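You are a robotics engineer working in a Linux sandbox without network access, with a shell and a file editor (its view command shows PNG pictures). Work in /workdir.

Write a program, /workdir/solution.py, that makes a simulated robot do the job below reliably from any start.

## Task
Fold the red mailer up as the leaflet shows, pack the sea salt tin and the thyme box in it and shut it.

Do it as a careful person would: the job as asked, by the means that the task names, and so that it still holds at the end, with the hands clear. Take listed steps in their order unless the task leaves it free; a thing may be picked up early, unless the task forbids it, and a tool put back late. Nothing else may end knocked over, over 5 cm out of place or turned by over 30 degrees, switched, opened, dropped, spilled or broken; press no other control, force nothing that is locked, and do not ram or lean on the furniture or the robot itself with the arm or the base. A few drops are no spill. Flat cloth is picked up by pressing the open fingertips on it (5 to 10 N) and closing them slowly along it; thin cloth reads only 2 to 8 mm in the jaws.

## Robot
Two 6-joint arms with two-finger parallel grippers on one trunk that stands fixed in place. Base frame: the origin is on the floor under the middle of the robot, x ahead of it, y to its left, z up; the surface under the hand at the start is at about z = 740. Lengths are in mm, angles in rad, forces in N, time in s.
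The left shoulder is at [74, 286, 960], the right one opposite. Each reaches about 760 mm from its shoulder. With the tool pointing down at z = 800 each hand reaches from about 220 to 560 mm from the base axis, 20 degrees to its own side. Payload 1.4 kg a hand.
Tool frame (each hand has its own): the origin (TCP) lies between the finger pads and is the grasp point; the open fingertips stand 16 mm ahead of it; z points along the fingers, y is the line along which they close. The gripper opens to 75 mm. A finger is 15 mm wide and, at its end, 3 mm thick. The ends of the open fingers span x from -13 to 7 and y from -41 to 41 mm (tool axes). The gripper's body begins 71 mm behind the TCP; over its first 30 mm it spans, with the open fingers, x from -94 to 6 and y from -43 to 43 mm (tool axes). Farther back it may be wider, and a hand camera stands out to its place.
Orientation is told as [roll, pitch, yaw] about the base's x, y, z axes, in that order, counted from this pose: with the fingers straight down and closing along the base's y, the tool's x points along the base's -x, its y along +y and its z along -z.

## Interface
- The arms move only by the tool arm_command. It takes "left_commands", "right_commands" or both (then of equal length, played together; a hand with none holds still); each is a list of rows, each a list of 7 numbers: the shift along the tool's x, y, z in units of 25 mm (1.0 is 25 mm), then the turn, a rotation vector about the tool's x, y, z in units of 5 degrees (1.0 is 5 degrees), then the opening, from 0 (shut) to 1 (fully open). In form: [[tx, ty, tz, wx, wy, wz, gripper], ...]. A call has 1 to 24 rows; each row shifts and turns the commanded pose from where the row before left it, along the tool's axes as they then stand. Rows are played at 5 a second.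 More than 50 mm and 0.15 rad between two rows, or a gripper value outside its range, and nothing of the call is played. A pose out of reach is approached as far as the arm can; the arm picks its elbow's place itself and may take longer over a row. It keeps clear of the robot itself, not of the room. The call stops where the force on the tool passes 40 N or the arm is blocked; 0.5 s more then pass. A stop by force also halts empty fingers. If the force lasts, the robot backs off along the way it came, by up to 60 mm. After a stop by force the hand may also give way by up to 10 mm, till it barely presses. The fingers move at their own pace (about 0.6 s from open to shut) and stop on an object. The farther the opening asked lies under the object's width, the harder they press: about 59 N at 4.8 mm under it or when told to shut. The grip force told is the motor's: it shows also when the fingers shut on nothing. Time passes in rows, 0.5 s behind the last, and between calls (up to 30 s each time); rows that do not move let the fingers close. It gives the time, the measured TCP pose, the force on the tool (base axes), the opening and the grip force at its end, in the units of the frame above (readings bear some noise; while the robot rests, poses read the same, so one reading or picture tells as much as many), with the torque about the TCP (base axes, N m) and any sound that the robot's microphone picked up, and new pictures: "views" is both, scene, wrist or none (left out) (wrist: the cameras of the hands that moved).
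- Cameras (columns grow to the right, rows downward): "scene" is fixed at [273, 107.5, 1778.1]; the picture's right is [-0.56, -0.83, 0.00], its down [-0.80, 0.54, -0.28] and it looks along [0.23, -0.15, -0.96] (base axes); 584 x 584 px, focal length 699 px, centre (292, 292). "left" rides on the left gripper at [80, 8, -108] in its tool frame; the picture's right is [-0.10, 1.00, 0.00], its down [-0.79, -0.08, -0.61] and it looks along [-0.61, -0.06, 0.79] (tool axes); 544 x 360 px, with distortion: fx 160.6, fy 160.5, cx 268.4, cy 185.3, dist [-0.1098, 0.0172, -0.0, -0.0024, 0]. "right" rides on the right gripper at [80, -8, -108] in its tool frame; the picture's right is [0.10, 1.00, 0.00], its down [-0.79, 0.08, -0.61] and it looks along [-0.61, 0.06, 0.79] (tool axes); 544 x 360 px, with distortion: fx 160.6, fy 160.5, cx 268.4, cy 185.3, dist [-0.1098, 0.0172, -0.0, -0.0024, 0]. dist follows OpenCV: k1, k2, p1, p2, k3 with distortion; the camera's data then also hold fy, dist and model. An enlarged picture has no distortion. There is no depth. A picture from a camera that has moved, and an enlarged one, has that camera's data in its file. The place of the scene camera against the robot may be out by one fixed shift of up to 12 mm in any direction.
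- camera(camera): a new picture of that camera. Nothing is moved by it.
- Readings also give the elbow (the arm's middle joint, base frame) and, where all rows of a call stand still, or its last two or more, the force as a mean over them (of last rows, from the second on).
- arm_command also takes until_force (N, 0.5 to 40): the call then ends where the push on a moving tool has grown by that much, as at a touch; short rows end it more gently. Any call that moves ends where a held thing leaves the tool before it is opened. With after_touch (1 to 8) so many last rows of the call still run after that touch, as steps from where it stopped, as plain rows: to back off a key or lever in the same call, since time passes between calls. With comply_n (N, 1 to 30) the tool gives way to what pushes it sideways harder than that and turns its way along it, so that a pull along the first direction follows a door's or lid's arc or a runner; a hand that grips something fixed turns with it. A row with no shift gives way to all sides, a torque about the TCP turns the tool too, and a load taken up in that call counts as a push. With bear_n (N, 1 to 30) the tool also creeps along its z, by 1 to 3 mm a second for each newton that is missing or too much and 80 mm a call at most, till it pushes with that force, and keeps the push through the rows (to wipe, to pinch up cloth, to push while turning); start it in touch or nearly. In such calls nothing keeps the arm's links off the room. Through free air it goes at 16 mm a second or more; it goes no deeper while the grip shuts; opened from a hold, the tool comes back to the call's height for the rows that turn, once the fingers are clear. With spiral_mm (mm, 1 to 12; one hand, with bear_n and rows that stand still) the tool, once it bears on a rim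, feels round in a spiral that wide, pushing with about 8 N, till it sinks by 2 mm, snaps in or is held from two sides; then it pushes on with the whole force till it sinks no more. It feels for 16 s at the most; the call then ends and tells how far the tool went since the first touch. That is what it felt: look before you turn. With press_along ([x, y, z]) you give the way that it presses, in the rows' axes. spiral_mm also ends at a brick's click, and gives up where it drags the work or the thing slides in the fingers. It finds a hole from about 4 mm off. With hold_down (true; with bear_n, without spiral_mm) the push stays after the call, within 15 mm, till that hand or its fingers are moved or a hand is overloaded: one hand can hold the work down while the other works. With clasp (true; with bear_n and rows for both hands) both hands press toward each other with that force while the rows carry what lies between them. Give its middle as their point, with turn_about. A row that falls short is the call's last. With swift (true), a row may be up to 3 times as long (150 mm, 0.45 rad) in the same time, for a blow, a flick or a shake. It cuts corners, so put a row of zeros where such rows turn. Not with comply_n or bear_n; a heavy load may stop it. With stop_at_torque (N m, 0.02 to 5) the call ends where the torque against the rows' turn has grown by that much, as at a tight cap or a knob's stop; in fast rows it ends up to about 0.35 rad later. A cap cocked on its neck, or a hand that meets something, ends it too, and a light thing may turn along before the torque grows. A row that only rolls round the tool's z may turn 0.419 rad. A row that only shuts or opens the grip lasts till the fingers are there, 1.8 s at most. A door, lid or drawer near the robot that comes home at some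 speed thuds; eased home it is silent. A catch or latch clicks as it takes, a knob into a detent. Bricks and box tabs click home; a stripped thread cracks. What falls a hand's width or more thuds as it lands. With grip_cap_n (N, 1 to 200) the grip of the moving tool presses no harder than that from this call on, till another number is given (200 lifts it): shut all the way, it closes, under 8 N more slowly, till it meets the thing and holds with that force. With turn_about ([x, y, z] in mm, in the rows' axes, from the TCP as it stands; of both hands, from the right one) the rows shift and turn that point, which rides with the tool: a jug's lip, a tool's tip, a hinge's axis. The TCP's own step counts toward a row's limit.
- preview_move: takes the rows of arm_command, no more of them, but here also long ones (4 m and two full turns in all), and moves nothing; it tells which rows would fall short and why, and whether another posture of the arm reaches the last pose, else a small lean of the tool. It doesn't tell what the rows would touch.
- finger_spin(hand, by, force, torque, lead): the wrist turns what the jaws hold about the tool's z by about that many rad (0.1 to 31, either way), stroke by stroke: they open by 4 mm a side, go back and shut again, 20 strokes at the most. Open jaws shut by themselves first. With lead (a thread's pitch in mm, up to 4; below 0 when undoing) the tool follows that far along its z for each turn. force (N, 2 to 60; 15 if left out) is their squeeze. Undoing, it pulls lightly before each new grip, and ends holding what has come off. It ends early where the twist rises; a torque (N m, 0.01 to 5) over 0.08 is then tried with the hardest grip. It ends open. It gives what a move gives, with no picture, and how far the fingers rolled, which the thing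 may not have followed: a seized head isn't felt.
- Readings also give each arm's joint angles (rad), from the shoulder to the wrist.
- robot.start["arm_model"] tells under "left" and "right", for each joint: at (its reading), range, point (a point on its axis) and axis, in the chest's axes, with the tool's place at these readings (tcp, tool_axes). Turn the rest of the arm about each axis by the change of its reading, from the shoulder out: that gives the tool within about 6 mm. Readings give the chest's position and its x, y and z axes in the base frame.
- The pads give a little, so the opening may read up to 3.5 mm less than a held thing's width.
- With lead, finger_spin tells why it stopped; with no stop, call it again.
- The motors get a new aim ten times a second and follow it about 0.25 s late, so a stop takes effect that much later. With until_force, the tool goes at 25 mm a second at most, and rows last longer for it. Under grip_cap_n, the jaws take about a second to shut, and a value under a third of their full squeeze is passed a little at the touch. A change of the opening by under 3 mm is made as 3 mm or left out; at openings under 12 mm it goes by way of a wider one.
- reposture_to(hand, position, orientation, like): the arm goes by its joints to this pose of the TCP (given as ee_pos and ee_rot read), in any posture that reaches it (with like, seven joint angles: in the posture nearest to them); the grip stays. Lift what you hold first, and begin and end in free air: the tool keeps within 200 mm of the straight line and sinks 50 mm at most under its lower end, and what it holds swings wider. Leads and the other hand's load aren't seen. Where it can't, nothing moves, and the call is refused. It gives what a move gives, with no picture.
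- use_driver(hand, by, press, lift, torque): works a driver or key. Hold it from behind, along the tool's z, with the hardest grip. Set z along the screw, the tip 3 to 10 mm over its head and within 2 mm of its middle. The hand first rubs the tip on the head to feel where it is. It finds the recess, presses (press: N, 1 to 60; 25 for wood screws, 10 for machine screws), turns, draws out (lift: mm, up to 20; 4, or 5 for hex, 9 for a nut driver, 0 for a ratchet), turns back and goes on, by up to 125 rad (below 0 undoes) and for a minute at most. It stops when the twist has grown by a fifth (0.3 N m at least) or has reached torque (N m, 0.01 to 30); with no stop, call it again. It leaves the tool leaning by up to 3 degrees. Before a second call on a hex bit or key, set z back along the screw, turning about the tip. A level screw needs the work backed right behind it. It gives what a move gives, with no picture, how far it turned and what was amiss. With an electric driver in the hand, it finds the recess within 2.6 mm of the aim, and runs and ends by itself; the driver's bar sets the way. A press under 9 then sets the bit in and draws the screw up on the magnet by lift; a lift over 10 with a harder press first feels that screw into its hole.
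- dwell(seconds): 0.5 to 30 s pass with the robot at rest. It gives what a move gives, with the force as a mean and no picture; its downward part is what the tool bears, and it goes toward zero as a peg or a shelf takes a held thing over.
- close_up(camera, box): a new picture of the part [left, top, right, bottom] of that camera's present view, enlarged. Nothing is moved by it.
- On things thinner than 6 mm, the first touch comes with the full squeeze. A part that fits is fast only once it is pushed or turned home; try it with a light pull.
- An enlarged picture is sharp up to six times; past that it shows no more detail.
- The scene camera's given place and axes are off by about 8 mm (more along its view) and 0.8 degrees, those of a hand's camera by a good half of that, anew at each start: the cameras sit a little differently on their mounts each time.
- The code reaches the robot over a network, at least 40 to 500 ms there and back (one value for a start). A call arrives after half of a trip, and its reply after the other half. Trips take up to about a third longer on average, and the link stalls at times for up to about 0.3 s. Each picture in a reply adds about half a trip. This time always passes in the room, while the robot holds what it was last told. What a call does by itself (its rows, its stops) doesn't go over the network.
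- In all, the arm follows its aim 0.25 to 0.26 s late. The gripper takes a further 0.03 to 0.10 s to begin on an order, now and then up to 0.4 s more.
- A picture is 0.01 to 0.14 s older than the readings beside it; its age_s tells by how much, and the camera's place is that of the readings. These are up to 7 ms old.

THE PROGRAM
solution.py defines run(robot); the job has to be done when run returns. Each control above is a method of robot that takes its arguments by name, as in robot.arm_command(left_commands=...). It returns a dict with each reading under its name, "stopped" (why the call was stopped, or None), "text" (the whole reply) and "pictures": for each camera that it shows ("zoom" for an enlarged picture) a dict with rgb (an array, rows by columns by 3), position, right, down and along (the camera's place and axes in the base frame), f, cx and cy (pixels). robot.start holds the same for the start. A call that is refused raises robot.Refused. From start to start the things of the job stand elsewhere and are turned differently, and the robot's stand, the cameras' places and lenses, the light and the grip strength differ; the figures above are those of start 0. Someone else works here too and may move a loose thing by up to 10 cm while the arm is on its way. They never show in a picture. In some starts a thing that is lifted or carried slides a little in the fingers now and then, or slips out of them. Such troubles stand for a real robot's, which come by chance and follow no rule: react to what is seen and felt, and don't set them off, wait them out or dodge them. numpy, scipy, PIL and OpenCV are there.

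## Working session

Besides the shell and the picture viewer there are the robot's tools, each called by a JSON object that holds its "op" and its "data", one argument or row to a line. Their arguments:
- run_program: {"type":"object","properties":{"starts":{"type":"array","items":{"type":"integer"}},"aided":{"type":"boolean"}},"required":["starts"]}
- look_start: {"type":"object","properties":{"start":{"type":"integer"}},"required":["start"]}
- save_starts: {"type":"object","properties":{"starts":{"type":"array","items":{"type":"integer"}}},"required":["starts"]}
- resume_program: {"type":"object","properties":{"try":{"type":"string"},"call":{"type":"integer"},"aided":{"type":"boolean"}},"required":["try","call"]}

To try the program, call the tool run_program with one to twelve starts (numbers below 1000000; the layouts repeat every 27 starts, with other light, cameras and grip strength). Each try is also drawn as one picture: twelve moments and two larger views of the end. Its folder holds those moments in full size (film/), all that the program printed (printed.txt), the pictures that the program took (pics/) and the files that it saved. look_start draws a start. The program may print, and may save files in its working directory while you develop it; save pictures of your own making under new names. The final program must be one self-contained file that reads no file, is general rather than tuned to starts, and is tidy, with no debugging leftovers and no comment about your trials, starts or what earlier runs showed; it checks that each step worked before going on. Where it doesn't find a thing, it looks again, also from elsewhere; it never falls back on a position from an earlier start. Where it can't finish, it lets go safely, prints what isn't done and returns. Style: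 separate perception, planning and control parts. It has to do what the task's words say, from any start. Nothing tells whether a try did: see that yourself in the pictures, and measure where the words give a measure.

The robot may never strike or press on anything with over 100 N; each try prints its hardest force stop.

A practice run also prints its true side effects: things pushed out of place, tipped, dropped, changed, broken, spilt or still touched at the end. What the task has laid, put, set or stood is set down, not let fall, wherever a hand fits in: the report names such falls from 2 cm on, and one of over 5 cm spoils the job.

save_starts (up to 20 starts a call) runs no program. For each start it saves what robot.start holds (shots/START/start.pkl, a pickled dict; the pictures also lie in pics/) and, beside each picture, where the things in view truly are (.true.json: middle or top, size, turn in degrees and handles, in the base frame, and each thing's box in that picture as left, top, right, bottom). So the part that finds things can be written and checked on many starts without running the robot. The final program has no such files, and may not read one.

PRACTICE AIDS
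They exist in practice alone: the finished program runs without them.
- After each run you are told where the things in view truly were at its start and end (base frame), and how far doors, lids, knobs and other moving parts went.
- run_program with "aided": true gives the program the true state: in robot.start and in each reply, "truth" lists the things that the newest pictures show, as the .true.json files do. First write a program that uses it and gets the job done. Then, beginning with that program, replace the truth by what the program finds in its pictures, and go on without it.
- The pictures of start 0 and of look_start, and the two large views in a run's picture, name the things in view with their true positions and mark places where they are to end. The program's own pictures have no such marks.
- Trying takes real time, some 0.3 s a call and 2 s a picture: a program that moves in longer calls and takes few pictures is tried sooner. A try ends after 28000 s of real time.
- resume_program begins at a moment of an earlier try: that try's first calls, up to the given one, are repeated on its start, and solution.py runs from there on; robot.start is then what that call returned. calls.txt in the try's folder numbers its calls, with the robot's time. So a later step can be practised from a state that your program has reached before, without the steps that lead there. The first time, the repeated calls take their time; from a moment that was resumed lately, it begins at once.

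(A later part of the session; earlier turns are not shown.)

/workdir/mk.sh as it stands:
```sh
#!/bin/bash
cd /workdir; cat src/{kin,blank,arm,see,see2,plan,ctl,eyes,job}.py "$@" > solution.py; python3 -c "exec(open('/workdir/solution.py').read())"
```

```bash
cd /workdir && cat src/ctl.py src/eyes.py src/blank.py; cat dev/h.py; cat off/v1.py
```

```text
# ---------------------------------------------------------------- control

class Trouble(Exception):
    """Something did not go as planned."""


def steps_between(a, b, length, angle):
    return int(max(np.linalg.norm(a[:3, 3] - b[:3, 3]) / length,
                   np.linalg.norm(rotlog(a[:3, :3].T @ b[:3, :3])) / angle)) + 1


def pace(a, b, count):
    """The shares of a move at which its rows end: even, but shorter as the hand comes down to the counter."""
    top, bottom = apply(a, TIP)[2] - COUNTER, apply(b, TIP)[2] - COUNTER
    shares = [0.0]
    while shares[-1] < 1 - 1e-6:
        height = top + (bottom - top) * shares[-1]
        shares.append(shares[-1] + min(1 / count, max(4, height / 4) / max(top - bottom, 1)))
    return np.array(shares[1:]) / shares[-1]


def within_limits(poses, plan):
    """The plan with each step that is too long for one row cut up."""
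    out = []
    for step in plan:
        count = max(steps_between(a, b, 47, 0.145) for a, (b, _) in zip(poses, step))
        out += [[(blend(a, b, k / count), gap) for a, (b, gap) in zip(poses, step)] for k in range(1, count)] + [step]
        poses = [b for b, _ in step]
    return out


class Arm:
    """Turns true poses and forces of one hand into rows, making up for the joints' friction and softness."""

    def __init__(self, side, start):
        self.side = side
        self.model = ArmModel(side, start)
        self.rows = []
        self.sense = np.zeros(6)
        self.force, self.at = np.zeros(3), TIP
        self.gap = STROKE
        self.read(start)
        self.restart()

    def read(self, reply):
        self.reading = read_pose(reply, self.side)
        self.motors = self.model.kin.solve(self.reading)[0]
        self.width = reply[self.side + '_finger_gap']
        self.felt = np.array(reply[self.side + '_wrist_force'])

    def restart(self):
        """Go on from the measured pose, as the robot does after a stop."""
        self.command = self.reading
        self.sense, self.trim, self.force = np.zeros(6), np.zeros(6), np.zeros(3)
        self.aim = self.pose

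    @property
    def pose(self):
        return self.model.true_pose(self.motors, self.sense, self.force, self.at)

    def to(self, goal=None, gap=None, force=(0, 0, 0), at=TIP, step=30.0, rows=1):
        """Queue a straight move; gap and force change evenly along it, or at once if it is to have no rows."""
        goal = self.aim if goal is None else goal
        gap = self.gap if gap is None else gap
        force, at = np.asarray(force, float), np.asarray(at, float)
        last = self.model.nearest(self.aim, self.at)
        for share in pace(self.aim, goal, max(rows, steps_between(self.aim, goal, step, 0.11))) if rows else ():
            q = self.model.nearest(blend(self.aim, goal, share, at), at)
            self.sense = np.clip(self.sense + (q - last) * 700, -1, 1)
            self.trim = self.trim * np.exp(-np.abs(q - last).max() / 0.3)
            last = q
            order = self.model.order(q, self.sense, self.force + (force - self.force) * share,
                                     self.at + (at - self.at) * share)
            self.queue(self.model.off_the_stand(order + self.trim), self.gap + (gap - self.gap) * share)
        self.aim, self.gap, self.force, self.at = goal, gap, force, at
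        return self

    def queue(self, command, gap):
        self.rows.append((command, gap))

    def row(self, command, gap):
        """The robot's row from the pose last asked for to the next."""
        change = inverse(self.command) @ command
        self.command = command
        return [*(change[:3, 3] / 25).tolist(), *(np.degrees(rotlog(change[:3, :3])) / 5).tolist(),
                float(np.clip(gap / STROKE, 0, 1))]

    def miss(self):
        """How far the tool's working point is from its aim."""
        return apply(self.pose, self.at) - apply(self.aim, self.at)

    def correct(self, gain=0.8):
        """Queue a row that takes up what the joints lack of the aim."""
        q = self.model.nearest(self.aim, self.at)
        lack = q - self.model.joints(self.pose)[0]
        turning = (lack * self.sense < 0.7 * np.abs(lack)) & (np.abs(lack) > 0.004)
        self.sense = np.where(turning, 0.85 * np.sign(lack), self.sense)
        self.trim = self.trim + lack * np.where(turning, 0.4 * gain, gain)
        return self.to(force=self.force, at=self.at)


class Rig:
    """Both arms and the link to the robot."""

    def __init__(self, robot):
        self.robot = robot
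        self.arms = {-1: Arm('left', robot.start), 1: Arm('right', robot.start)}
        self.clicks = 0

    def play(self, **options):
        """Send the queued moves of both arms together."""
        busy = [arm for arm in self.arms.values() if arm.rows]
        count = max((len(arm.rows) for arm in busy), default=0)
        plan = [[arm.rows[min(k, len(arm.rows) - 1)] for arm in busy] for k in range(count)]
        for arm in busy:
            arm.rows = []
        while plan:
            plan = within_limits([arm.command for arm in busy], plan)
            rows = {arm.side + '_commands': [arm.row(*step[n]) for step in plan[:24]] for n, arm in enumerate(busy)}
            reply = self.ask('arm_command', **rows, **options)
            stop = reply['stopped'] or ('a pose was out of reach' if 'out of reach' in reply['text'] else '')
            slip = re.search(r'row (\d+).*left the tool', stop)
            if stop and not slip:
                for arm in busy:
                    arm.restart()
                raise Trouble(stop)
            for arm in busy if slip else ():
                arm.command = arm.reading
            plan = plan[min(int(slip[1]), len(plan) - 1) if slip else 24:]

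    def ask(self, control, **arguments):
        """Call one of the robot's controls, and note the readings and sounds that come back."""
        try:
            reply = getattr(self.robot, control)(**arguments)
        except self.robot.Refused as refusal:
            raise Trouble(refusal) from None
        self.clicks += sum(line.count('click') for line in reply['text'].splitlines() if line.startswith('heard'))
        for arm in self.arms.values():
            if arm.side + '_ee_pos' in reply:
                arm.read(reply)
        return reply

    def settle(self, *arms, within=1.5, tries=4):
        """Play, then correct until the hands are at their aims."""
        self.play()
        for _ in range(tries):
            off = [arm.correct() for arm in arms if np.linalg.norm(arm.miss()) > within]
            if not off:
                break
            self.play()


class Eyes:
    """Takes pictures, and knows where each camera truly is."""

    SCENE_SPREAD = [7] * 3 + [12] * 3

    def __init__(self, rig):
        self.rig = rig
        self.hands = {arm.side: arm for arm in rig.arms.values()}
        self.lenses = rig.robot.start['pictures']
        self.scene_errors = np.zeros(6)

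    def locate_scene(self):
        camera = camera_pose(self.lenses['scene']) @ nudge(self.scene_errors)
        return camera, nudge_effects(camera)

    def locator(self, name, picture=None):
        if name == 'scene':
            return self.locate_scene
        arm = self.hands[name]
        motors = arm.model.kin.solve(camera_pose(picture) @ inverse(arm.model.mount))[0] if picture else arm.motors
        return functools.partial(arm.model.camera, motors, arm.sense, arm.force, arm.at)

    def view(self, name, points=None):
        """A whole picture, or a close-up of some points; None if these are out of the camera's sight."""
        self.rig.play()
        if points is None:
            picture = self.rig.ask('camera', camera=name)['pictures'][name]
        else:
            size = np.array(self.lenses[name]['rgb'].shape[1::-1])
            pixels = project(self.lenses[name], apply(inverse(self.locator(name)()[0]), points))
            low, high = np.clip(pixels.min(0) - 15, 0, size), np.clip(pixels.max(0) + 15, 0, size)
            if (high - low).min() < 35:
                return None
            picture = self.rig.ask('close_up', camera=name, box=[int(n) for n in (*low, *high)])['pictures']['zoom']
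        solids = [solid for arm in self.hands.values() for solid in arm.model.solids(arm.pose, arm.width)]
        return View(name, picture, self.locator(name, picture), solids)

    def views(self, points=None, *sides):
        """What the scene camera and the cameras of the hands, or of one, show."""
        names = ['scene'] + [self.rig.arms[s].side for s in sides or self.rig.arms]
        return [view for name in names if (view := self.view(name, points))]

    def calibrate(self, views):
        """Fit the errors of arms and cameras to views of the flat blank. Gives its state, if all views agree."""
        unknown = {'scene': (self.scene_errors, self.SCENE_SPREAD),
                   **{name: (arm.model.errors, arm.model.SPREAD) for name, arm in self.hands.items()}}
        before = [errors.copy() for errors, _ in unknown.values()]
        guess = search_mailer(views[:3], FLAT)
        spreads = {**dict.fromkeys(FREEDOMS, 0.01), 'x': 30, 'y': 30, 'yaw': 10, **dict.fromkeys(HINGES, 0.1)}
        state, tally = fit_mailer(views, guess, guess, spreads, (40, 30, 24, 16, 10, 6, 4, 3, 2, 2), unknown)
        if (tally[:, 0] + 10 > 0.55 * tally[:, 1]).all() and tally[:, 0].sum() > 0.75 * tally[:, 1].sum():
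            for arm in self.hands.values():
                arm.aim = arm.pose
            return state
        for (errors, _), old in zip(unknown.values(), before):
            errors[:] = old
        return None


# ---------------------------------------------------------------- the mailer
# Mailer frame: origin under the middle of its floor, u to the right, v toward the lid, w up.

COUNTER = 740.0
BOARD = 3.0
HALF_DEPTH = 52.5

# name: (parent, point on the crease, direction of the crease, outline), all in the flat blank.
CENTRAL = {
    'floor': (None, None, None, [(88.2, -52.5), (88.2, 52.5)]),
    'front': ('floor', (0, -52.5), (-1, 0), [(0, -101.6), (6, -103.4), (9.7, -107.3), (11, -112.5),
                                            (85, -112.5), (85, -52.5)]),
    'back': ('floor', (0, 52.5), (1, 0), [(85, 52.5), (85, 113.6)]),
    'lid': ('back', (0, 113.6), (1, 0), [(77, 113.6), (77, 215.2)]),
    'tuck': ('lid', (0, 215.2), (1, 0), [(72.1, 215.2), (72.1, 247.6), (70.5, 255.5), (66.3, 262.2),
                                        (58.4, 267.6), (50.2, 269.2)]),
}
LATERAL = {
    'outer': ('floor', (88.2, 0), (0, -1), [(88.2, -52.3), (93.3, -53.7), (149.3, -53.7), (149.3, 53.7),
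                                           (93.3, 53.7), (88.2, 52.3)]),
    'top': ('outer', (149.3, 0), (0, -1), [(149.3, -49.4), (156, -49.1), (156, 49.1), (149.3, 49.4)]),
    'inner': ('top', (156, 0), (0, -1), [(156, -49.1), (214, -46.4), (214, 46.4), (156, 49.1)]),
    'front_ear': ('front', (85, 0), (0, -1), [(85, -110.6), (107.3, -109.3), (132.6, -94.9), (132.6, -59.6),
                                             (128.8, -55.8), (85, -55.8)]),
    'back_ear': ('back', (85, 0), (0, -1), [(85, 55.8), (128.8, 55.8), (132.6, 59.6), (132.6, 94.9),
                                           (107.3, 109.3), (85, 110.6)]),
    'wing': ('lid', (77, 0), (0, -1), [(77, 116.3), (85.5, 117.4), (94.3, 121), (103.3, 127.4), (110.8, 134.6),
                                      (120, 146), (128.1, 158.4), (128.1, 189.5), (77, 208)]),
}


def all_panels():
    """Both halves of the blank; the panels of the sides are named (name, -1) and (name, 1)."""
    panels = {}
    for name, (parent, point, axis, half) in CENTRAL.items():
        outline = half + [(-u, v) for u, v in half[::-1] if u]
        panels[name] = (parent, point, axis, np.array(outline, float))
    for name, (parent, point, axis, outline) in LATERAL.items():
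        for s in (-1, 1):
            panels[name, s] = (parent if parent in CENTRAL else (parent, s), (s * point[0], 0), (0, s * axis[1]),
                               np.array([(s * u, v) for u, v in outline[::s]], float))
    return panels


PANELS = all_panels()
HINGES = list(PANELS)[1:]
FREEDOMS = ['x', 'y', 'lift', 'yaw', 'tip', 'roll'] + HINGES
FLAT = dict.fromkeys(FREEDOMS, 0.0)


def place(x, y, yaw):
    return pose(turn(Z, yaw), [x, y, COUNTER])


def footing(state):
    return place(state['x'], state['y'], state['yaw'])


def frame(state):
    """The pose of the mailer's floor. A half-made mailer may tip about its back or front crease."""
    tilt = rotvec(np.radians([-state['tip'], state['roll'], 0]))
    return footing(state) @ shift(state['lift'] * Z) @ about(np.copysign(HALF_DEPTH, state['tip']) * Y, tilt)


def panel_poses(angles):
    """For each panel the pose that takes it from the flat blank to its folded place (angles in degrees)."""
    poses = {'floor': np.eye(4)}
    for name in HINGES:
        parent, point, axis, _ = PANELS[name]
        poses[name] = poses[parent] @ about((*point, BOARD / 2), turn((*axis, 0), angles.get(name, 0)))
    return poses


def border_points(spacing=5):
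    """Points round all panels of the blank: panel number, place, outward normal, and whether on a cut edge."""
    rows = []
    outlines = [panel[3].astype(np.float32) for panel in PANELS.values()]
    for number, outline in enumerate(outlines):
        for a, b in zip(outline, np.roll(outline, -1, 0)):
            count = int(np.linalg.norm(b - a) / spacing)
            normal = unit([b[1] - a[1], a[0] - b[0]])
            for point in a + np.outer(np.arange(count) + 0.5, b - a) / max(count, 1):
                cut = all(cv2.pointPolygonTest(other, tuple(point + normal), False) < 0 for other in outlines)
                on_tab = abs(point[0]) > 213 and 14 < abs(point[1]) < 40
                if not on_tab:
                    rows.append((number, (*point, BOARD / 2), (*normal, 0), cut))
    return [np.array(column) for column in zip(*rows)]


def hangs_on(name, hinge):
    return name is not None and (name == hinge or hangs_on(PANELS[name][0], hinge))


# An item's frame: origin under its middle, y along its length. Its hue weighs red, green and blue.
Item = collections.namedtuple('Item', 'name side width length label hue')
ITEMS = [Item('sea salt tin', -1, 52, 84, (42, 73), (-1, 0, 1)),
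         Item('thyme box', 1, 48, 90, (39, 79), (-0.8, 1.2, -0.4))]
ITEM_HEIGHT = 18.0


import pickle,sys,time,traceback,glob,os
np.set_printoptions(precision=1,suppress=True,linewidth=200)
RESUME=None; STOP=99; PROBE=(); CAMS=('scene',)
SH={k:(k[0]+k[-1] if isinstance(k,str) else 'LR'[k[1]>0]+''.join(w[0] for w in k[0].split('_'))) for k in HINGES}
TN={k:'red mailer '+({'front':'front wall','back':'back wall','lid':'lid','tuck':'tuck flap'}[k] if isinstance(k,str) else ('left ','right ')[k[1]>0]+{'outer':'outer wall','top':'wall top','inner':'inner wall','front_ear':'front ear','back_ear':'back ear','wing':'lid wing'}[k[0]]) for k in HINGES}
class H: probed={}; n=0; truth={}; fresh=set(); G=None; said={}; clock=0; looks=[]; out=[]; tally=None; step=0; job=None
def log(*a): print('[%d %.0f]'%(H.n,H.clock),*a,file=open('log.txt','a'))
def say(t): H.out.append(t); log('##',t)
def where_():
    f=sys._getframe(1); o=[]
    while f:
        if f.f_code.co_name in Job.__dict__ or f.f_code.co_name in('pick','hold_front','hold_tuck','slide','withdraw','search'): o.append('%s:%d'%(f.f_code.co_name,f.f_lineno-f.f_code.co_firstlineno))
        f=f.f_back
    return o[0] if o else ''
def true_pose(name,turned=0):
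    t=H.truth[name]; return H.G@place(*t['centre'][:2],t['yaw']+turned)
_ask=Rig.ask
def ask(s,c,**k):
    H.n+=1; r=_ask(s,c,**k); H.clock=r.get('clock',H.clock)
    for t in r.get('truth',[]): H.truth[t['name']]=t; H.fresh.add(t['name'])
    for p in r.get('pictures',{}).values(): p['call']=H.n
    if c in('arm_command','dwell'):
        ex=[l[:160] for l in r['text'].split('\n') if not l.startswith(('left_','right_','chest','clock','left joints','right joints','stops so'))]
        R=footing(H.job.state)[:3,:3].T
        log('  ',where_(),*['%s m%d,%d,%d g%.0f F%d,%d,%d'%(a.side[0],*(R@a.miss()).round(),a.width,*(R@a.felt).round()) for a in s.arms.values() if a.side+'_commands' in k],*ex)
        if H.step in PROBE and H.truth and not any(a.rows for a in s.arms.values()):
            M=footing(H.job.state); [H.job.eyes.view(n,apply(M,corners((-170,-90,0),(170,90,170)))) for n in CAMS]; o=[]
            for k in HINGES:
                t=H.truth.get(TN[k],{}).get('now',0)
                if abs(t-H.probed.get(k,0))>1.9: H.probed[k]=t; o.append('%s%.0f'%(SH[k],t))
            E=spot_of(inverse(M)@true_pose('red mailer'))
            log('P',*o,'@%.0f,%.0f,%.0f'%tuple(E.values()) if max(map(abs,E.values()))>3.5 else '','T%d'%H.truth['red mailer']['tilt'] if H.truth['red mailer']['tilt']>1 else '')
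    return r
Rig.ask=ask
def dump(v): return dict(name=v.name,lens={k:x for k,x in v.lens.items() if k!='rgb'},clear=cv2.imencode('.png',v.clear.astype('u1'))[1],pose=v.locate()[0])
_fit=fit_mailer
def fit_mailer(*a): r=_fit(*a); H.tally=r[1]; H.fitted=r[0]; return r
_track=track_mailer
def track_mailer(views,last,expected,*a):
    r=_track(views,last,expected,*a); st=H.fitted; T=None
    s=' '.join('%s%d/%d'%(v.name[0],*t) for v,t in zip(views,H.tally))+' @%.0f,%.0f,%.0f t%.0f'%(st['x'],st['y'],st['yaw'],st['tip'])
    if H.truth:
        E=spot_of(inverse(true_pose('red mailer'))@footing(st)); s+=' e%.1f,%.1f,%.1f T%d'%(E['x'],E['y'],E['yaw'],H.truth['red mailer']['tilt'])
        T={k:H.truth[TN[k]]['now'] for k in HINGES if TN[k] in H.fresh}|spot_of(true_pose('red mailer'))|{'tip':H.truth['red mailer']['tilt']}
    for k in HINGES:
        t=(T or {}).get(k,np.nan)
        if k in expected or abs(t-st[k])>4 or abs(st[k]-last[k])>4 or abs(t-H.said.get(k,0))>4: s+=' %s=%.0f(%.0f)'%(SH[k],st[k],t); H.said[k]=t if t==t else st[k]
    log('LOOK' if r else 'LOST',where_(),s.replace('(nan)','')); H.fresh=set()
    H.looks.append(dict(views=[dump(v) for v in views],last=last,expected=dict(expected),more=(dict(a[0]),*a[1:]),truth=T,where=where_(),n=H.n,got=r)); return r
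_fi=fit_item
def fit_item(views,item,where,steps):
    r=_fi(views,item,where,steps); s='%.0f,%.0f,%.0f %.2f'%(*spot_of(r[0]).values(),r[1])
    D=inverse(where)@r[0]; s+=' d%s%s'%(D[:3,3],np.degrees(rotlog(D[:3,:3])))
    if item.name in H.truth:
        t=H.truth[item.name]; s+=' e%s tilt%d uv%s'%(apply(r[0],9*Z)-apply(H.G,t['centre']),t.get('tilt',0),apply(inverse(true_pose('red mailer'))@H.G,t['centre']))
    log('ITEM',where_(),item.name[:3],s); H.looks.append(dict(views=[dump(v) for v in views],item=item.side,guess=where,steps=steps,n=H.n)); return r
_cal=Eyes.calibrate
def calibrate(s,views):
    r=_cal(s,views); say('cal%.2f'%(H.tally[:,0].sum()/H.tally[:,1].sum())+('' if r else '!')); log(H.tally.T)
    if r and H.truth: t=H.truth['red mailer']; H.G=footing(r)@inverse(place(*t['centre'][:2],t['yaw'])); log('gauge',footing(r)[:2,3]-t['centre'][:2],r['yaw']-t['yaw'])
    H.looks.append(dict(views=[dump(v)|dict(args=getattr(v.locate,'args',None)) for v in views],cal=r,truth=dict(H.truth),n=H.n)); return r
Eyes.calibrate=calibrate
def save(job):
    job.rig.play()
    pickle.dump(dict(job={k:v for k,v in job.__dict__.items() if k not in('rig','arms','eyes','bench','places','packed','holds')},bench=job.bench and (job.bench.edge,job.bench.taken),places={i.side:p for i,p in job.places.items()},packed=[i.side for i in job.packed],holds=job.holds,
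      arms={k:({n:getattr(a,n) for n in('command','sense','trim','force','at','aim','gap')},a.model.errors) for k,a in job.arms.items()},scene=job.eyes.scene_errors,H=(H.n,H.truth,H.G,H.said)),open('state_%d.pkl'%H.step,'wb'))
def run(robot):
    first=0; t0=time.time()
    if RESUME:
        d=glob.glob('/workdir/runs/%s'%RESUME[0])[0]; first=RESUME[1]; S=pickle.load(open(d+'/state_%d.pkl'%first,'rb'))
        robot.start.update(pickle.load(open(d+'/start.pkl','rb')))
    pickle.dump(dict(robot.start),open('start.pkl','wb')); H.job=job=Job(robot)
    if RESUME:
        job.__dict__.update(S['job']); job.bench=Bench(*S['bench']); job.places={ITEMS[s>0]:p for s,p in S['places'].items()}; job.packed={ITEMS[s>0] for s in S['packed']}; job.holds=S['holds']; job.eyes.scene_errors[:]=S['scene']; H.n,H.truth,H.G,H.said=S['H']
        for k,a in job.arms.items(): a.__dict__.update(S['arms'][k][0]); a.model.errors[:]=S['arms'][k][1]
        job.rig.ask('dwell',seconds=.5); globals().get('PATCH',id)(job)
    try:
        for H.step,(name,check,action) in list(enumerate(job.steps()))[first:STOP]:
            save(job); log('STEP',H.step,name); k=[0]
            def act():
                k[0]+=1
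                if k[0]>1: say('%d#%d'%(H.step,k[0]))
                try: action()
                except Trouble as t:
                    tb=[f for f in traceback.extract_tb(t.__traceback__) if f.name in Job.__dict__ or f.name in('pick','hold_front','hold_tuck')]
                    say('%d!%s:%s'%(H.step,tb[-1].name if tb else '',str(t)[:60])); raise
            job.complete(check,act)
            if H.step==0: b=job.bench; log('bench',b.edge,b.flip[:2,3])
        H.step+=1; save(job); say('DONE')
    except Trouble as t: say('FAILED %d %s'%(H.step,str(t)[:40])); job.withdraw()
    except Exception: say(traceback.format_exc()[-500:])
    pickle.dump(H.looks,open('looks.pkl','wb')); print(' | '.join(H.out),'n=%d'%H.n)
def support(views, state):
    poses = frame(state) @ np.array(list(panel_poses(state).values()))
    total = 0
    for view in views:
        _, points, outward = red_borders(view, poses)
        if len(points):
            offsets, grain = border_offsets(view, points, outward, 3)
            total += (np.nan_to_num(np.exp(-(offsets / np.hypot(1.5, 1.5*grain)) ** 2)) - 0.4).sum()
    return total
def track_mailer(views, last, expected, locked, radius=0):
    guess = {**last, **expected, **locked}
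    loose = [key for key in HINGES if key in expected and key not in locked]
    steps = {key: step for key, step in dict(x=8, y=8, yaw=4, tip=4, back=6, lid=6).items() if key not in locked}

    def score(state):
        return overlap(views, state) - 0.5 * sum(abs(state[key] - guess[key]) for key in HINGES)

    def improve(state):
        offsets = range(-radius, radius + 1, 40)
        state = max(({**state, 'x': state['x'] + x, 'y': state['y'] + y} for x in offsets for y in offsets), key=score)
        for _ in range(2):
            state = climb(score, state, steps, 2)[0]
            for key in loose:
                state = max([state] + [{**state, key: angle} for angle in range(-20, 151, 10)], key=score)
        return climb(score, state, {**steps, **dict.fromkeys(loose, 8)}, 3)[0]

    def refine(state):
        spreads = {**dict.fromkeys(FREEDOMS, 3), 'x': 8, 'y': 8, **dict.fromkeys([*locked, 'lift', 'roll', 'tip'], 0.3)}
        prior = {**state, **locked, 'lift': 0, 'roll': 0, 'tip': 0}
        if abs(state['tip']) > 2:
            spreads['tip'], spreads['roll'], prior['tip'] = 4, 1, state['tip']
        return fit_mailer(views, state, prior, spreads, (8, 6, 4, 3, 2, 2))

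    rough = max((improve({**{key: guess[key] + share * (last[key] - guess[key]) for key in guess}, **locked})
                 for share in ((0, 0.5, 1) if expected else (0,))), key=score)
    merit=lambda fit: fit[1].sum(0) @ (1, -0.5)
    fits=[refine(rough),refine(guess)]
    state = refine(max(fits,key=merit)[0])[0]
    for key in loose:
        state = max(({**state, key: state[key] + change} for change in range(-24,25,4)), key=lambda t: support(views,t)-0.1*abs(t[key]-state[key]))
    state,tally=refine(state)
    found, sought = tally.sum(0)
    return state if found > max(60, 0.65 * sought) else None
```

```bash
cd /workdir && ./mk.sh; cat src/arm.py; sed -n 1,60p src/kin.py; cat ed.py off/ev.py
```

```text
# ---------------------------------------------------------------- model of an arm

TIP = np.array([0, 0, 16.0])
STROKE = 75.0
STIFFNESS = np.array([80, 80, 80, 10, 10, 10.0])            # N m per rad
FRICTION = np.array([0.6, 0.4, 0.48, 0.16, 0.16, 0.145])    # N m
FRICTION_SHARE = np.array([0.15, 0.176, 0.176, 0.06, 0.1, 0.1])
DROOP = np.array([0, 0.67, 0.2, 0, 0, 0])                   # mrad per N m of the arm's weight
STAND_EDGE, STAND_LEVEL, STAND_HALF = 159.0, 832.0, 38.0    # the beam that the arms stand on, with a margin
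FINGER = np.array([(x, y, z) for z, back, thick in ((17, -6, 4), (-25, -50, 18), (-48, -92, 28), (-71, -92, 28))
                   for x in (back, 8) for y in (-1, thick)], float)
HAND = [corners((-94, -48, -101), (6, 48, -66)), corners((-80, -36, -200), (-8, 36, -101)),
        corners((0, -12, -138), (70, 12, -115)), corners((60, -26, -138), (104, 26, -96))]
BALL = unit(np.vstack([corners((-1, -1, -1), (1, 1, 1)), np.eye(3), -np.eye(3)]))


def camera_pose(picture):
    axes = np.transpose([picture['right'], picture['down'], picture['along']])
    return pose(Rotation.from_matrix(axes).as_matrix(), picture['position'])


def nudge(errors):
    """A small shift (mm) and turn (mrad) of a camera in its own axes."""
    return pose(rotvec(errors[3:6] / 1000), errors[:3])


def nudge_effects(camera):
    return np.kron(np.diag([1, 0.001]), camera[:3, :3])


class ArmModel:
    """Where hand and camera truly are, given the motors' angles and the arm's errors."""

    OFFSET, SAG, PLAY, BASE, MOUNT = slice(0, 6), slice(6, 12), slice(12, 18), slice(18, 21), slice(21, 27)
    MEAN = [0] * 6 + [0, 1, 2, 5, 3, 0] + [-3.8, -2, -1, -1, -1.5, -1.3] + [0] * 9
    SPREAD = [25] * 6 + [0.01, 1, 1.5, 4, 4, 1] + [1] * 6 + [5] * 3 + [6] * 3 + [7] * 3

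    def __init__(self, side, start):
        self.kin = Kinematics(start['arm_model'][side], np.array([0, 0, round(start['chest position'][2])]))
        self.errors = np.array(self.MEAN, float)
        self.mount = inverse(read_pose(start, side)) @ camera_pose(start['pictures'][side])

    def torques(self, q, force=(0, 0, 0), at=TIP):
        """Joint torques from the arm's weight, and those that make the tool's point push with a force."""
        tool, points, axes = self.kin.chain(q)
        masses = np.array([0, 1.4, 1.0, 0.45, 0.4, 0.7])
        centres = np.vstack([(points[:4] + points[1:5]) / 2, points[5], apply(tool, [-40, 0, -90])])
        beyond = np.triu(np.tile(masses, (6, 1)))
        moments = (beyond @ centres - beyond.sum(1)[:, None] * points) / 1000
        weight = -9.81 * (moments[:, 1] * axes[:, 0] - moments[:, 0] * axes[:, 1])
        return weight, np.cross(axes, (apply(tool, at) - points) / 1000) @ np.asarray(force, float)

    def bend(self, load, sense, errors):
        return (errors[self.OFFSET] + errors[self.SAG] * load + errors[self.PLAY] * sense) / 1000

    def true_pose(self, motors, sense, force=(0, 0, 0), at=TIP):
        weight, push = self.torques(motors, force, at)
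        q = motors + self.bend(weight - push, sense, self.errors)
        return shift(self.errors[self.BASE]) @ self.kin.forward(q)

    def camera(self, motors, sense, force, at):
        """The camera's true pose, and how each error shifts (3 rows) and turns (3 rows) it."""
        load = np.subtract(*self.torques(motors, force, at))
        tool, points, axes = self.kin.chain(motors + self.bend(load, sense, self.errors))
        camera = tool @ self.mount @ nudge(self.errors[self.MOUNT])
        joints = np.vstack([np.cross(axes, camera[:3, 3] - points).T, axes.T]) / 1000
        effects = np.hstack([joints, joints * load, joints * sense, np.eye(6, 3), nudge_effects(camera)])
        return shift(self.errors[self.BASE]) @ camera, effects

    def solids(self, tool, gap):
        """Convex pieces that enclose hand and arm."""
        points = self.kin.chain(self.joints(tool)[0])[1] + self.errors[self.BASE]
        finger = FINGER + gap / 2 * Y
        return ([apply(tool, part) for part in (finger, finger * (1, -1, 1), *HAND)]
                + [np.vstack([a + 52 * BALL, b + 52 * BALL]) for a, b in zip(points[1:4], points[2:5])])

    def joints(self, tool):
        return self.kin.solve(shift(-self.errors[self.BASE]) @ tool)

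    def nearest(self, tool, at):
        """Joint angles for a pose; where the wrist is at its limit, the hand turns a little about its point."""
        for _ in range(6):
            q = self.joints(tool)[0]
            excess = (q - q.clip(*(self.kin.range + (0.08, -0.08)).T))[3:]
            if np.abs(excess).max() < 0.005:
                break
            tool = about(apply(tool, at), rotvec(-0.8 * excess @ self.kin.chain(q)[2][3:])) @ tool
        return q

    def ease(self, tool):
        """The room (rad) that the joints have left at a pose, or less if it is too near the stand."""
        q, room = self.joints(tool)
        return min(room, 0.5 - (self.off_the_stand(q) - self.kin.forward(q))[0, 3] / 10)

    def order(self, q, sense, force, at):
        """The motor angles to ask for, so that the links come to rest at q and push with the force."""
        weight, push = self.torques(q, force, at)
        friction = FRICTION + FRICTION_SHARE * np.abs(weight - push)
        motors = q - self.bend(weight - push, sense, self.errors) - DROOP * weight / 1000
        return (motors + (push + friction * sense) / STIFFNESS).clip(*(self.kin.range + (0.02, -0.02)).T)

    def off_the_stand(self, q):
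        """The tool pose at q, moved ahead as far as wrist, hand and camera need to clear the robot's stand."""
        tool, points, _ = self.kin.chain(q)
        centres = np.vstack([points[3:5], apply(tool, [(-44, 0, -85), (86, 0, -122)])])
        radii = np.array([54, 64, 74, 32.0])
        height = np.maximum(0, np.abs(centres[:, 2] - STAND_LEVEL) - STAND_HALF)
        reach = np.sqrt(np.maximum(0, radii ** 2 - height ** 2)) - 3 * np.maximum(0, height - radii)
        return shift(X * max(0, (STAND_EDGE + reach - centres[:, 0]).max())) @ tool
import collections
import contextlib
import functools
import itertools
import re

import cv2
import numpy as np
from scipy.spatial import ConvexHull
from scipy.spatial.transform import Rotation

# ---------------------------------------------------------------- geometry

X, Y, Z = np.eye(3)


def unit(v):
    v = np.asarray(v, float)
    return v / np.sqrt((v * v).sum(-1, keepdims=True) + 1e-18)


def sincos(degrees):
    return np.sin(np.radians(degrees)), np.cos(np.radians(degrees))


def rotvec(v):
    """Rotation matrix of a rotation vector."""
    x, y, z = v
    angle = np.sqrt(x * x + y * y + z * z)
    if angle < 1e-12:
        return np.eye(3)
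    k = np.array([[0, -z, y], [z, 0, -x], [-y, x, 0]]) / angle
    return np.eye(3) + np.sin(angle) * k + (1 - np.cos(angle)) * k @ k


def rotlog(rot):
    return Rotation.from_matrix(rot).as_rotvec()


def turn(axis, degrees):
    return rotvec(unit(axis) * np.radians(degrees))


def pose(rot=None, pos=(0, 0, 0)):
    out = np.eye(4)
    if rot is not None:
        out[:3, :3] = rot
    out[:3, 3] = pos
    return out


def shift(vector):
    return pose(None, vector)


def inverse(p):
    return pose(p[:3, :3].T, -p[:3, :3].T @ p[:3, 3])


def apply(p, points):
def edit(f,*pairs):
    f='/workdir/'+f; s=open(f).read()
    for a,b in zip(pairs[::2],pairs[1::2]):
        assert s.count(a)==1,(f,s.count(a),a); s=s.replace(a,b)
    open(f,'w').write(s)
def swap(f,name,new):
    "replace the def/method called name"
    import re
    f='/workdir/'+f; s=open(f).read(); m=re.search(r'^( *)def '+name+r'\(.*\n(?:\1 .*\n|\n(?=\n*\1 ))*',s,re.M); assert m,name
    open(f,'w').write(s[:m.start()]+new.lstrip('\n')+s[m.end():])
"ev.py runglob [rerun filter]: tracker errors by place"
exec(open('/workdir/off/lib.py').read())
import multiprocessing as mp,collections,re
def sh(k): return k[0]+k[-1] if isinstance(k,str) else 'LR'[k[1]>0]+''.join(w[0] for w in k[0].split('_'))
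if len(sys.argv)>3: exec(open(sys.argv[3]).read())
_f=fit_mailer
def fit_mailer(*a,**k):
    global TL; r=_f(*a,**k); TL=r; return r
def one(d):
    out=[]
    for l in looks(os.path.basename(d)):
        if not l.get('truth') or 'last' not in l: continue
        g=l['got']; q=0; t0=time.process_time()
        if len(sys.argv)>2:
            if not re.search(sys.argv[2],l['where']): continue
            V=views_of(l); t0=time.process_time(); g=track_mailer(V,l['last'],l['expected'],*l['more']); q=TL[1][:,0].sum()/TL[1][:,1].sum()
        T=l['truth']; e={}
        if g:
            e=spot_of(inverse(footing(T))@frame(g)); e|={sh(k):g[k]-T[k] for k in HINGES if k in T and k in l['expected'] and k[0] not in('top','inner') and not (k[0]=='outer' and 70<T[k]<82)}
        out.append((l['where'].split(':')[0],d.split('start')[1]+':%d'%l['n'],e,q,time.process_time()-t0))
    return out
R=sum(mp.Pool(2).map(one,sorted(glob.glob('/workdir/runs/'+sys.argv[1]))),[]); by=collections.defaultdict(list)
for r in R: by[r[0]].append(r)
for w,rs in by.items():
    P=np.array([np.hypot(r[2]['x'],r[2]['y']) for r in rs if r[2]]); Hh=np.array([abs(v) for r in rs for k,v in r[2].items() if k not in('x','y','yaw')] or [0])
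    print(w,len(rs),'pos %.1f/%.1f hinge %.1f/%.0f q%.2f/%.2f t%.1f'%(P.mean(),P.max(),Hh.clip(0,20).mean(),Hh.max(),np.mean([r[3] for r in rs]),min(r[3] for r in rs),np.mean([r[4] for r in rs])),*['%s(%s)'%(r[1],' '.join('%s%.0f'%kv for kv in r[2].items() if abs(kv[1])>(3.5 if len(kv[0])==1 else 5)) or 'LOST') for r in rs if not r[2] or any(abs(v)>(3.5 if len(k)==1 else 5) for k,v in r[2].items())][:9])
P=np.array([np.hypot(r[2]['x'],r[2]['y']) for r in R if r[2]]); print('ALL',P.mean().round(2),(P>3).sum(),np.mean([r[3] for r in R]).round(3))
```

{"op": "run_program", "data": {
  "starts": [33]
}}

```text
start 33: the program ran to its end; ended at 874 s after 414 calls; force stops 0; side effects: none; picture: runs/066_start33/film.png
truly, at the start (base frame, mm): red mailer middle [354.0, 18.0, 741.0], turned -96.0 degrees; sea salt tin middle [536.0, 215.0, 749.0], turned 65.0 degrees; red mailer inside top [358.0, 18.0, 743.0], turned -96.0 degrees; thyme box middle [386.0, -290.0, 749.0], turned -130.0 degrees; red mailer right inner wall middle [335.0, -167.0, 741.0], turned to 0.0 degrees (shut 90.0, open 0.0); red mailer right wall top middle [339.0, -134.0, 741.0], turned to 0.0 degrees (shut 90.0, open 0.0); red mailer right outer wall middle [342.0, -100.0, 741.0], turned to -0.0 degrees (shut 90.0, open 0.0); red mailer right back ear middle [424.0, -98.0, 741.0], turned to 0.0 degrees (shut 90.0, open 0.0); red mailer right front ear middle [262.0, -81.0, 741.0], turned to -0.0 degrees (shut 90.0, open 0.0); bamboo tray middle [450.0, 530.0, 750.0], turned -90.0 degrees; red mailer right lid wing middle [508.0, -97.0, 741.0], turned to 0.0 degrees (shut 90.0, open 0.0); red mailer back wall middle [436.0, 10.0, 741.0], turned to -0.0 degrees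 (shut 90.0, open 0.0); red mailer front wall middle [271.0, 26.0, 741.0], turned to -0.0 degrees (shut 90.0, open 0.0); red mailer lid middle [517.0, 2.0, 741.0], turned to -0.0 degrees (shut 90.0, open 0.0); red mailer tuck flap middle [595.0, -6.0, 741.0], turned to -0.0 degrees (shut 90.0, open 0.0); red mailer left back ear middle [446.0, 117.0, 741.0], turned to 0.0 degrees (shut 90.0, open 0.0)
truly, at the end (base frame, mm): red mailer middle [402.0, -3.0, 742.0], turned -90.0 degrees; sea salt tin middle [558.0, 234.0, 749.0], turned -7.0 degrees; red mailer inside top [406.0, -3.0, 743.0], turned -90.0 degrees; thyme box middle [418.0, -355.0, 749.0], turned 171.0 degrees; red mailer right lid wing middle [456.0, -103.0, 854.0], turned to 1.3 degrees (shut 90.0, open 0.0); red mailer left inner wall middle [403.0, 181.0, 752.0], turned to 21.7 degrees (shut 90.0, open 0.0); red mailer left lid wing middle [458.0, 96.0, 854.0], turned to -0.8 degrees (shut 90.0, open 0.0); red mailer left wall top middle [403.0, 150.0, 742.0], turned to -0.6 degrees (shut 90.0, open 0.0); red mailer right wall top middle [401.0, -88.0, 802.0], turned to 93.6 degrees (shut 90.0, open 0.0); red mailer left back ear middle [449.0, 104.0, 771.0], turned to 15.8 degrees (shut 90.0, open 0.0); red mailer left outer wall middle [403.0, 116.0, 742.0], turned to 0.0 degrees (shut 90.0, open 0.0); red mailer right outer wall middle [401.0, -91.0, 772.0], turned to 89.6 degrees (shut 90.0, open 0.0); red mailer right back ear middle [431.0, -88.0, 771.0], turned to 89.4 degrees (shut 90.0, open 0.0); red mailer right inner wall middle [401.0, -84.0, 772.0], turned to 85.7 degrees (shut 90.0, open 0.0); red mailer right front ear middle [371.0, -88.0, 771.0], turned to 89.5 degrees (shut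 90.0, open 0.0); red mailer left front ear middle [372.0, 82.0, 771.0], turned to 90.2 degrees (shut 90.0, open 0.0)
truly, parts that move: red mailer right inner wall turns from 90 (shut) to 0 (open) degrees: 0 at the start, 0 to 111.6 on the way, 85.7 at the end; red mailer right wall top turns from 90 (shut) to 0 (open) degrees: 0 at the start, -0.2 to 97.4 on the way, 93.6 at the end; red mailer right outer wall turns from 90 (shut) to 0 (open) degrees: -0 at the start, -0.1 to 90.3 on the way, 89.6 at the end; red mailer right back ear turns from 90 (shut) to 0 (open) degrees: 0 at the start, -22.5 to 160.4 on the way, 89.4 at the end; red mailer right front ear turns from 90 (shut) to 0 (open) degrees: -0 at the start, -22.1 to 154.8 on the way, 89.5 at the end; red mailer right lid wing turns from 90 (shut) to 0 (open) degrees: 0 at the start, -0.1 to 10.6 on the way, 1.3 at the end; red mailer back wall turns from 90 (shut) to 0 (open) degrees: -0 at the start, -0 to 144.4 on the way, 88.8 at the end; red mailer front wall turns from 90 (shut) to 0 (open) degrees: -0 at the start, -0 to 146 on the way, 89.3 at the end
Stopped: it does not hold. Not done: raise the outer walls, roll the side walls in, pack the sea salt tin, pack the thyme box, fold the tuck, fold the wings, shut the lid
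```

View /workdir/runs/066_start33/film.png

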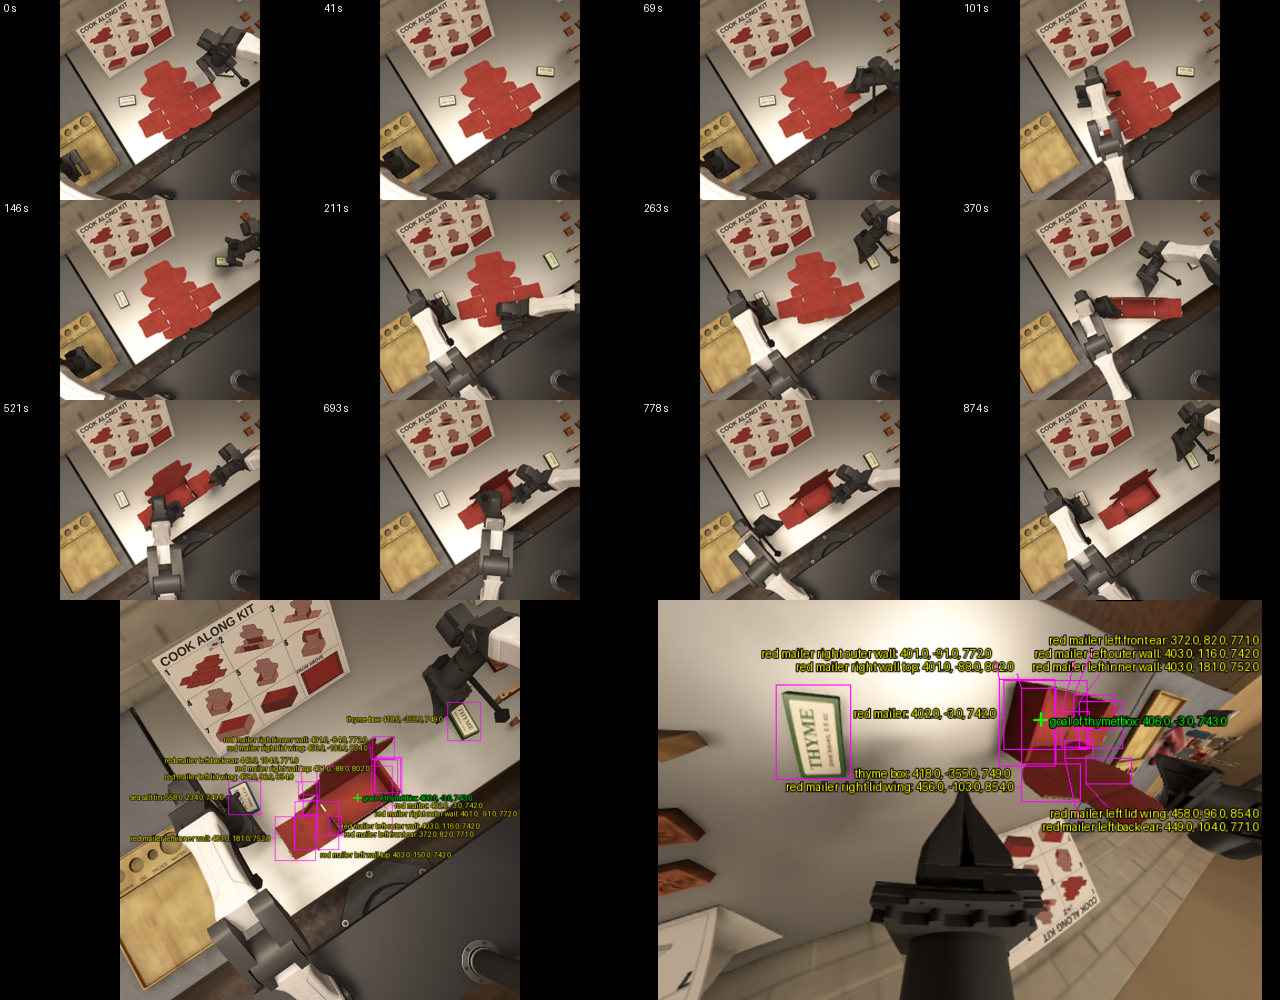

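```bash
cd /workdir && ls runs/066_start33 runs/066_start33/pics | tail -150 | tr '\n' ' '; cat off/pc.py; grep -n dwell runs/066_start33/calls.txt | cut -c1-100
```

```text
183_zoom.json 183_zoom.png 184_zoom.json 184_zoom.png 185_zoom.json 185_zoom.png 190_zoom.json 190_zoom.png 191_zoom.json 191_zoom.png 192_zoom.json 192_zoom.png 205_zoom.json 205_zoom.png 206_zoom.json 206_zoom.png 207_zoom.json 207_zoom.png 212_zoom.json 212_zoom.png 213_zoom.json 213_zoom.png 214_zoom.json 214_zoom.png 225_zoom.json 225_zoom.png 226_zoom.json 226_zoom.png 227_zoom.json 227_zoom.png 229_zoom.json 229_zoom.png 230_zoom.json 230_zoom.png 231_zoom.json 231_zoom.png 233_zoom.json 233_zoom.png 234_zoom.json 234_zoom.png 235_zoom.json 235_zoom.png 237_zoom.json 237_zoom.png 239_zoom.json 239_zoom.png 240_zoom.json 240_zoom.png 245_zoom.json 245_zoom.png 246_zoom.json 246_zoom.png 247_zoom.json 247_zoom.png 251_zoom.json 251_zoom.png 252_zoom.json 252_zoom.png 253_zoom.json 253_zoom.png 265_zoom.json 265_zoom.png 266_zoom.json 266_zoom.png 267_zoom.json 267_zoom.png 281_zoom.json 281_zoom.png 282_zoom.json 282_zoom.png 283_zoom.json 283_zoom.png 298_zoom.json 298_zoom.png 299_zoom.json 299_zoom.png 300_zoom.json 300_zoom.png 306_zoom.json 306_zoom.png 307_zoom.json 307_zoom.png 308_zoom.json 308_zoom.png 338_zoom.json 338_zoom.png 339_zoom.json 339_zoom.png 340_zoom.json 340_zoom.png 343_zoom.json 343_zoom.png 344_zoom.json 344_zoom.png 345_zoom.json 345_zoom.png 349_zoom.json 349_zoom.png 350_zoom.json 350_zoom.png 351_zoom.json 351_zoom.png 360_zoom.json 360_zoom.png 361_zoom.json 361_zoom.png 362_zoom.json 362_zoom.png 380_zoom.json 380_zoom.png 381_zoom.json 381_zoom.png 382_zoom.json 382_zoom.png 400_zoom.json 400_zoom.png 401_zoom.json 401_zoom.png 402_zoom.json 402_zoom.png 411_zoom.json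 411_zoom.png 412_zoom.json 412_zoom.png 413_zoom.json 413_zoom.png 423_zoom.json 423_zoom.png 424_zoom.json 424_zoom.png 425_zoom.json 425_zoom.png 434_zoom.json 434_zoom.png 435_zoom.json 435_zoom.png 436_zoom.json 436_zoom.png 446_zoom.json 446_zoom.png 447_zoom.json 447_zoom.png 448_zoom.json 448_zoom.png 457_zoom.json 457_zoom.png 458_zoom.json 458_zoom.png 459_zoom.json 459_zoom.png "pc.py run size cols call..."
import sys; exec(open('/workdir/off/lib.py').read())
d=rundir(sys.argv[1]); calls=[int(x.split()[0]) for x in open(d+'/calls.txt') if 'close_up' in x or 'camera' in x]; files=sorted(glob.glob(d+'/pics/*.png'),key=lambda f:int(f.split('/')[-1].split('_')[0])); F=dict(zip(calls[::-1],files[::-1]))
ims=[]
for c in sys.argv[4:]:
    im=cv2.imread(F[int(c)]); cv2.putText(im,c,(3,30),0,1,(0,255,255),2); ims.append(im)
sheet(ims,int(sys.argv[3]),int(sys.argv[2]))
165:165 328.6 s dwell
188:188 373.9 s dwell
205:205 404.6 s dwell
239:239 478.0 s dwell
254:254 518.5 s dwell
277:277 579.7 s dwell
331:331 692.8 s dwell
350:350 737.9 s dwell
```

```bash
cd /workdir && sed -n 318,366p runs/066_start33/calls.txt | cut -c1-60 | tr '\n' ';'; python3 off/pc.py 066_start33 400 3 334 335 336 353 354 355
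```

```text
318 661.4 s arm_command;319 662.6 s arm_command;320 663.8 s arm_command;321 667.2 s arm_command;322 668.3 s arm_command;323 670.1 s arm_command;324 671.2 s arm_command;325 673.0 s arm_command;326 674.2 s arm_command;327 676.0 s arm_command;328 677.1 s arm_command;329 678.6 s arm_command;330 679.8 s arm_command;331 692.8 s dwell;332 696.9 s arm_command;333 699.7 s arm_command;334 700.2 s close_up;335 700.9 s close_up;336 701.5 s close_up;337 708.2 s arm_command;338 709.8 s arm_command;339 710.9 s arm_command;340 713.1 s arm_command;341 714.3 s arm_command;342 715.9 s arm_command;343 717.1 s arm_command;344 718.7 s arm_command;345 719.9 s arm_command;346 721.3 s arm_command;347 722.5 s arm_command;348 723.8 s arm_command;349 725.0 s arm_command;350 737.9 s dwell;351 740.9 s arm_command;352 745.7 s arm_command;353 746.1 s close_up;354 746.8 s close_up;355 747.5 s close_up;356 751.6 s arm_command;357 752.8 s arm_command;358 754.0 s arm_command;359 755.7 s arm_command;360 760.5 s arm_command;361 761.7 s arm_command;362 766.0 s arm_command;363 767.8 s arm_command;364 768.2 s close_up;365 768.9 s close_up;366 769.6 s close_up;
```

View /workdir/pics/m.png

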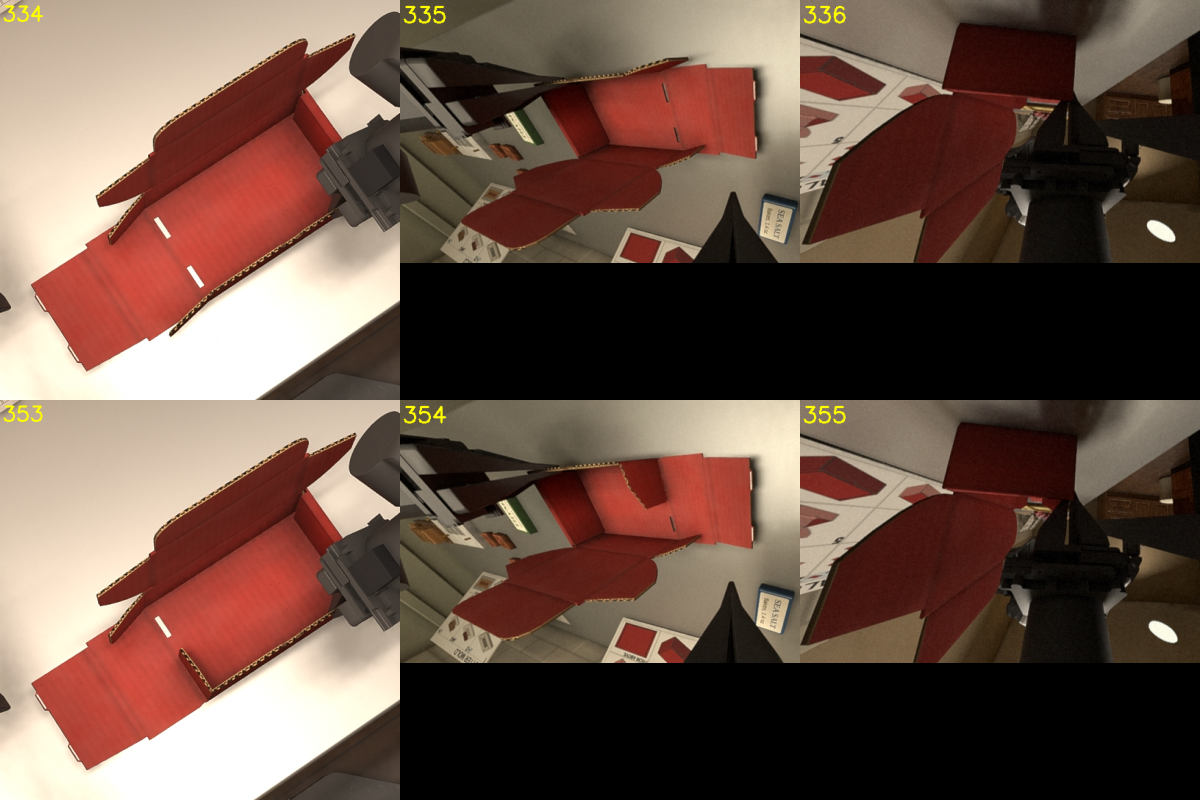

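```bash
cd /workdir && cat > dev/peek.py <<'E'
def run(robot):
    for c,b in (('scene',[170,230,400,460]),('left',[120,0,420,300])):
        r=robot.close_up(camera=c,box=b)
        print([(t['name'][11:],t.get('now')) for t in r.get('truth',[]) if 'left' in t['name'] or 'back' in t['name']])
E
cp dev/peek.py solution.py
```

```text
(no output)
```

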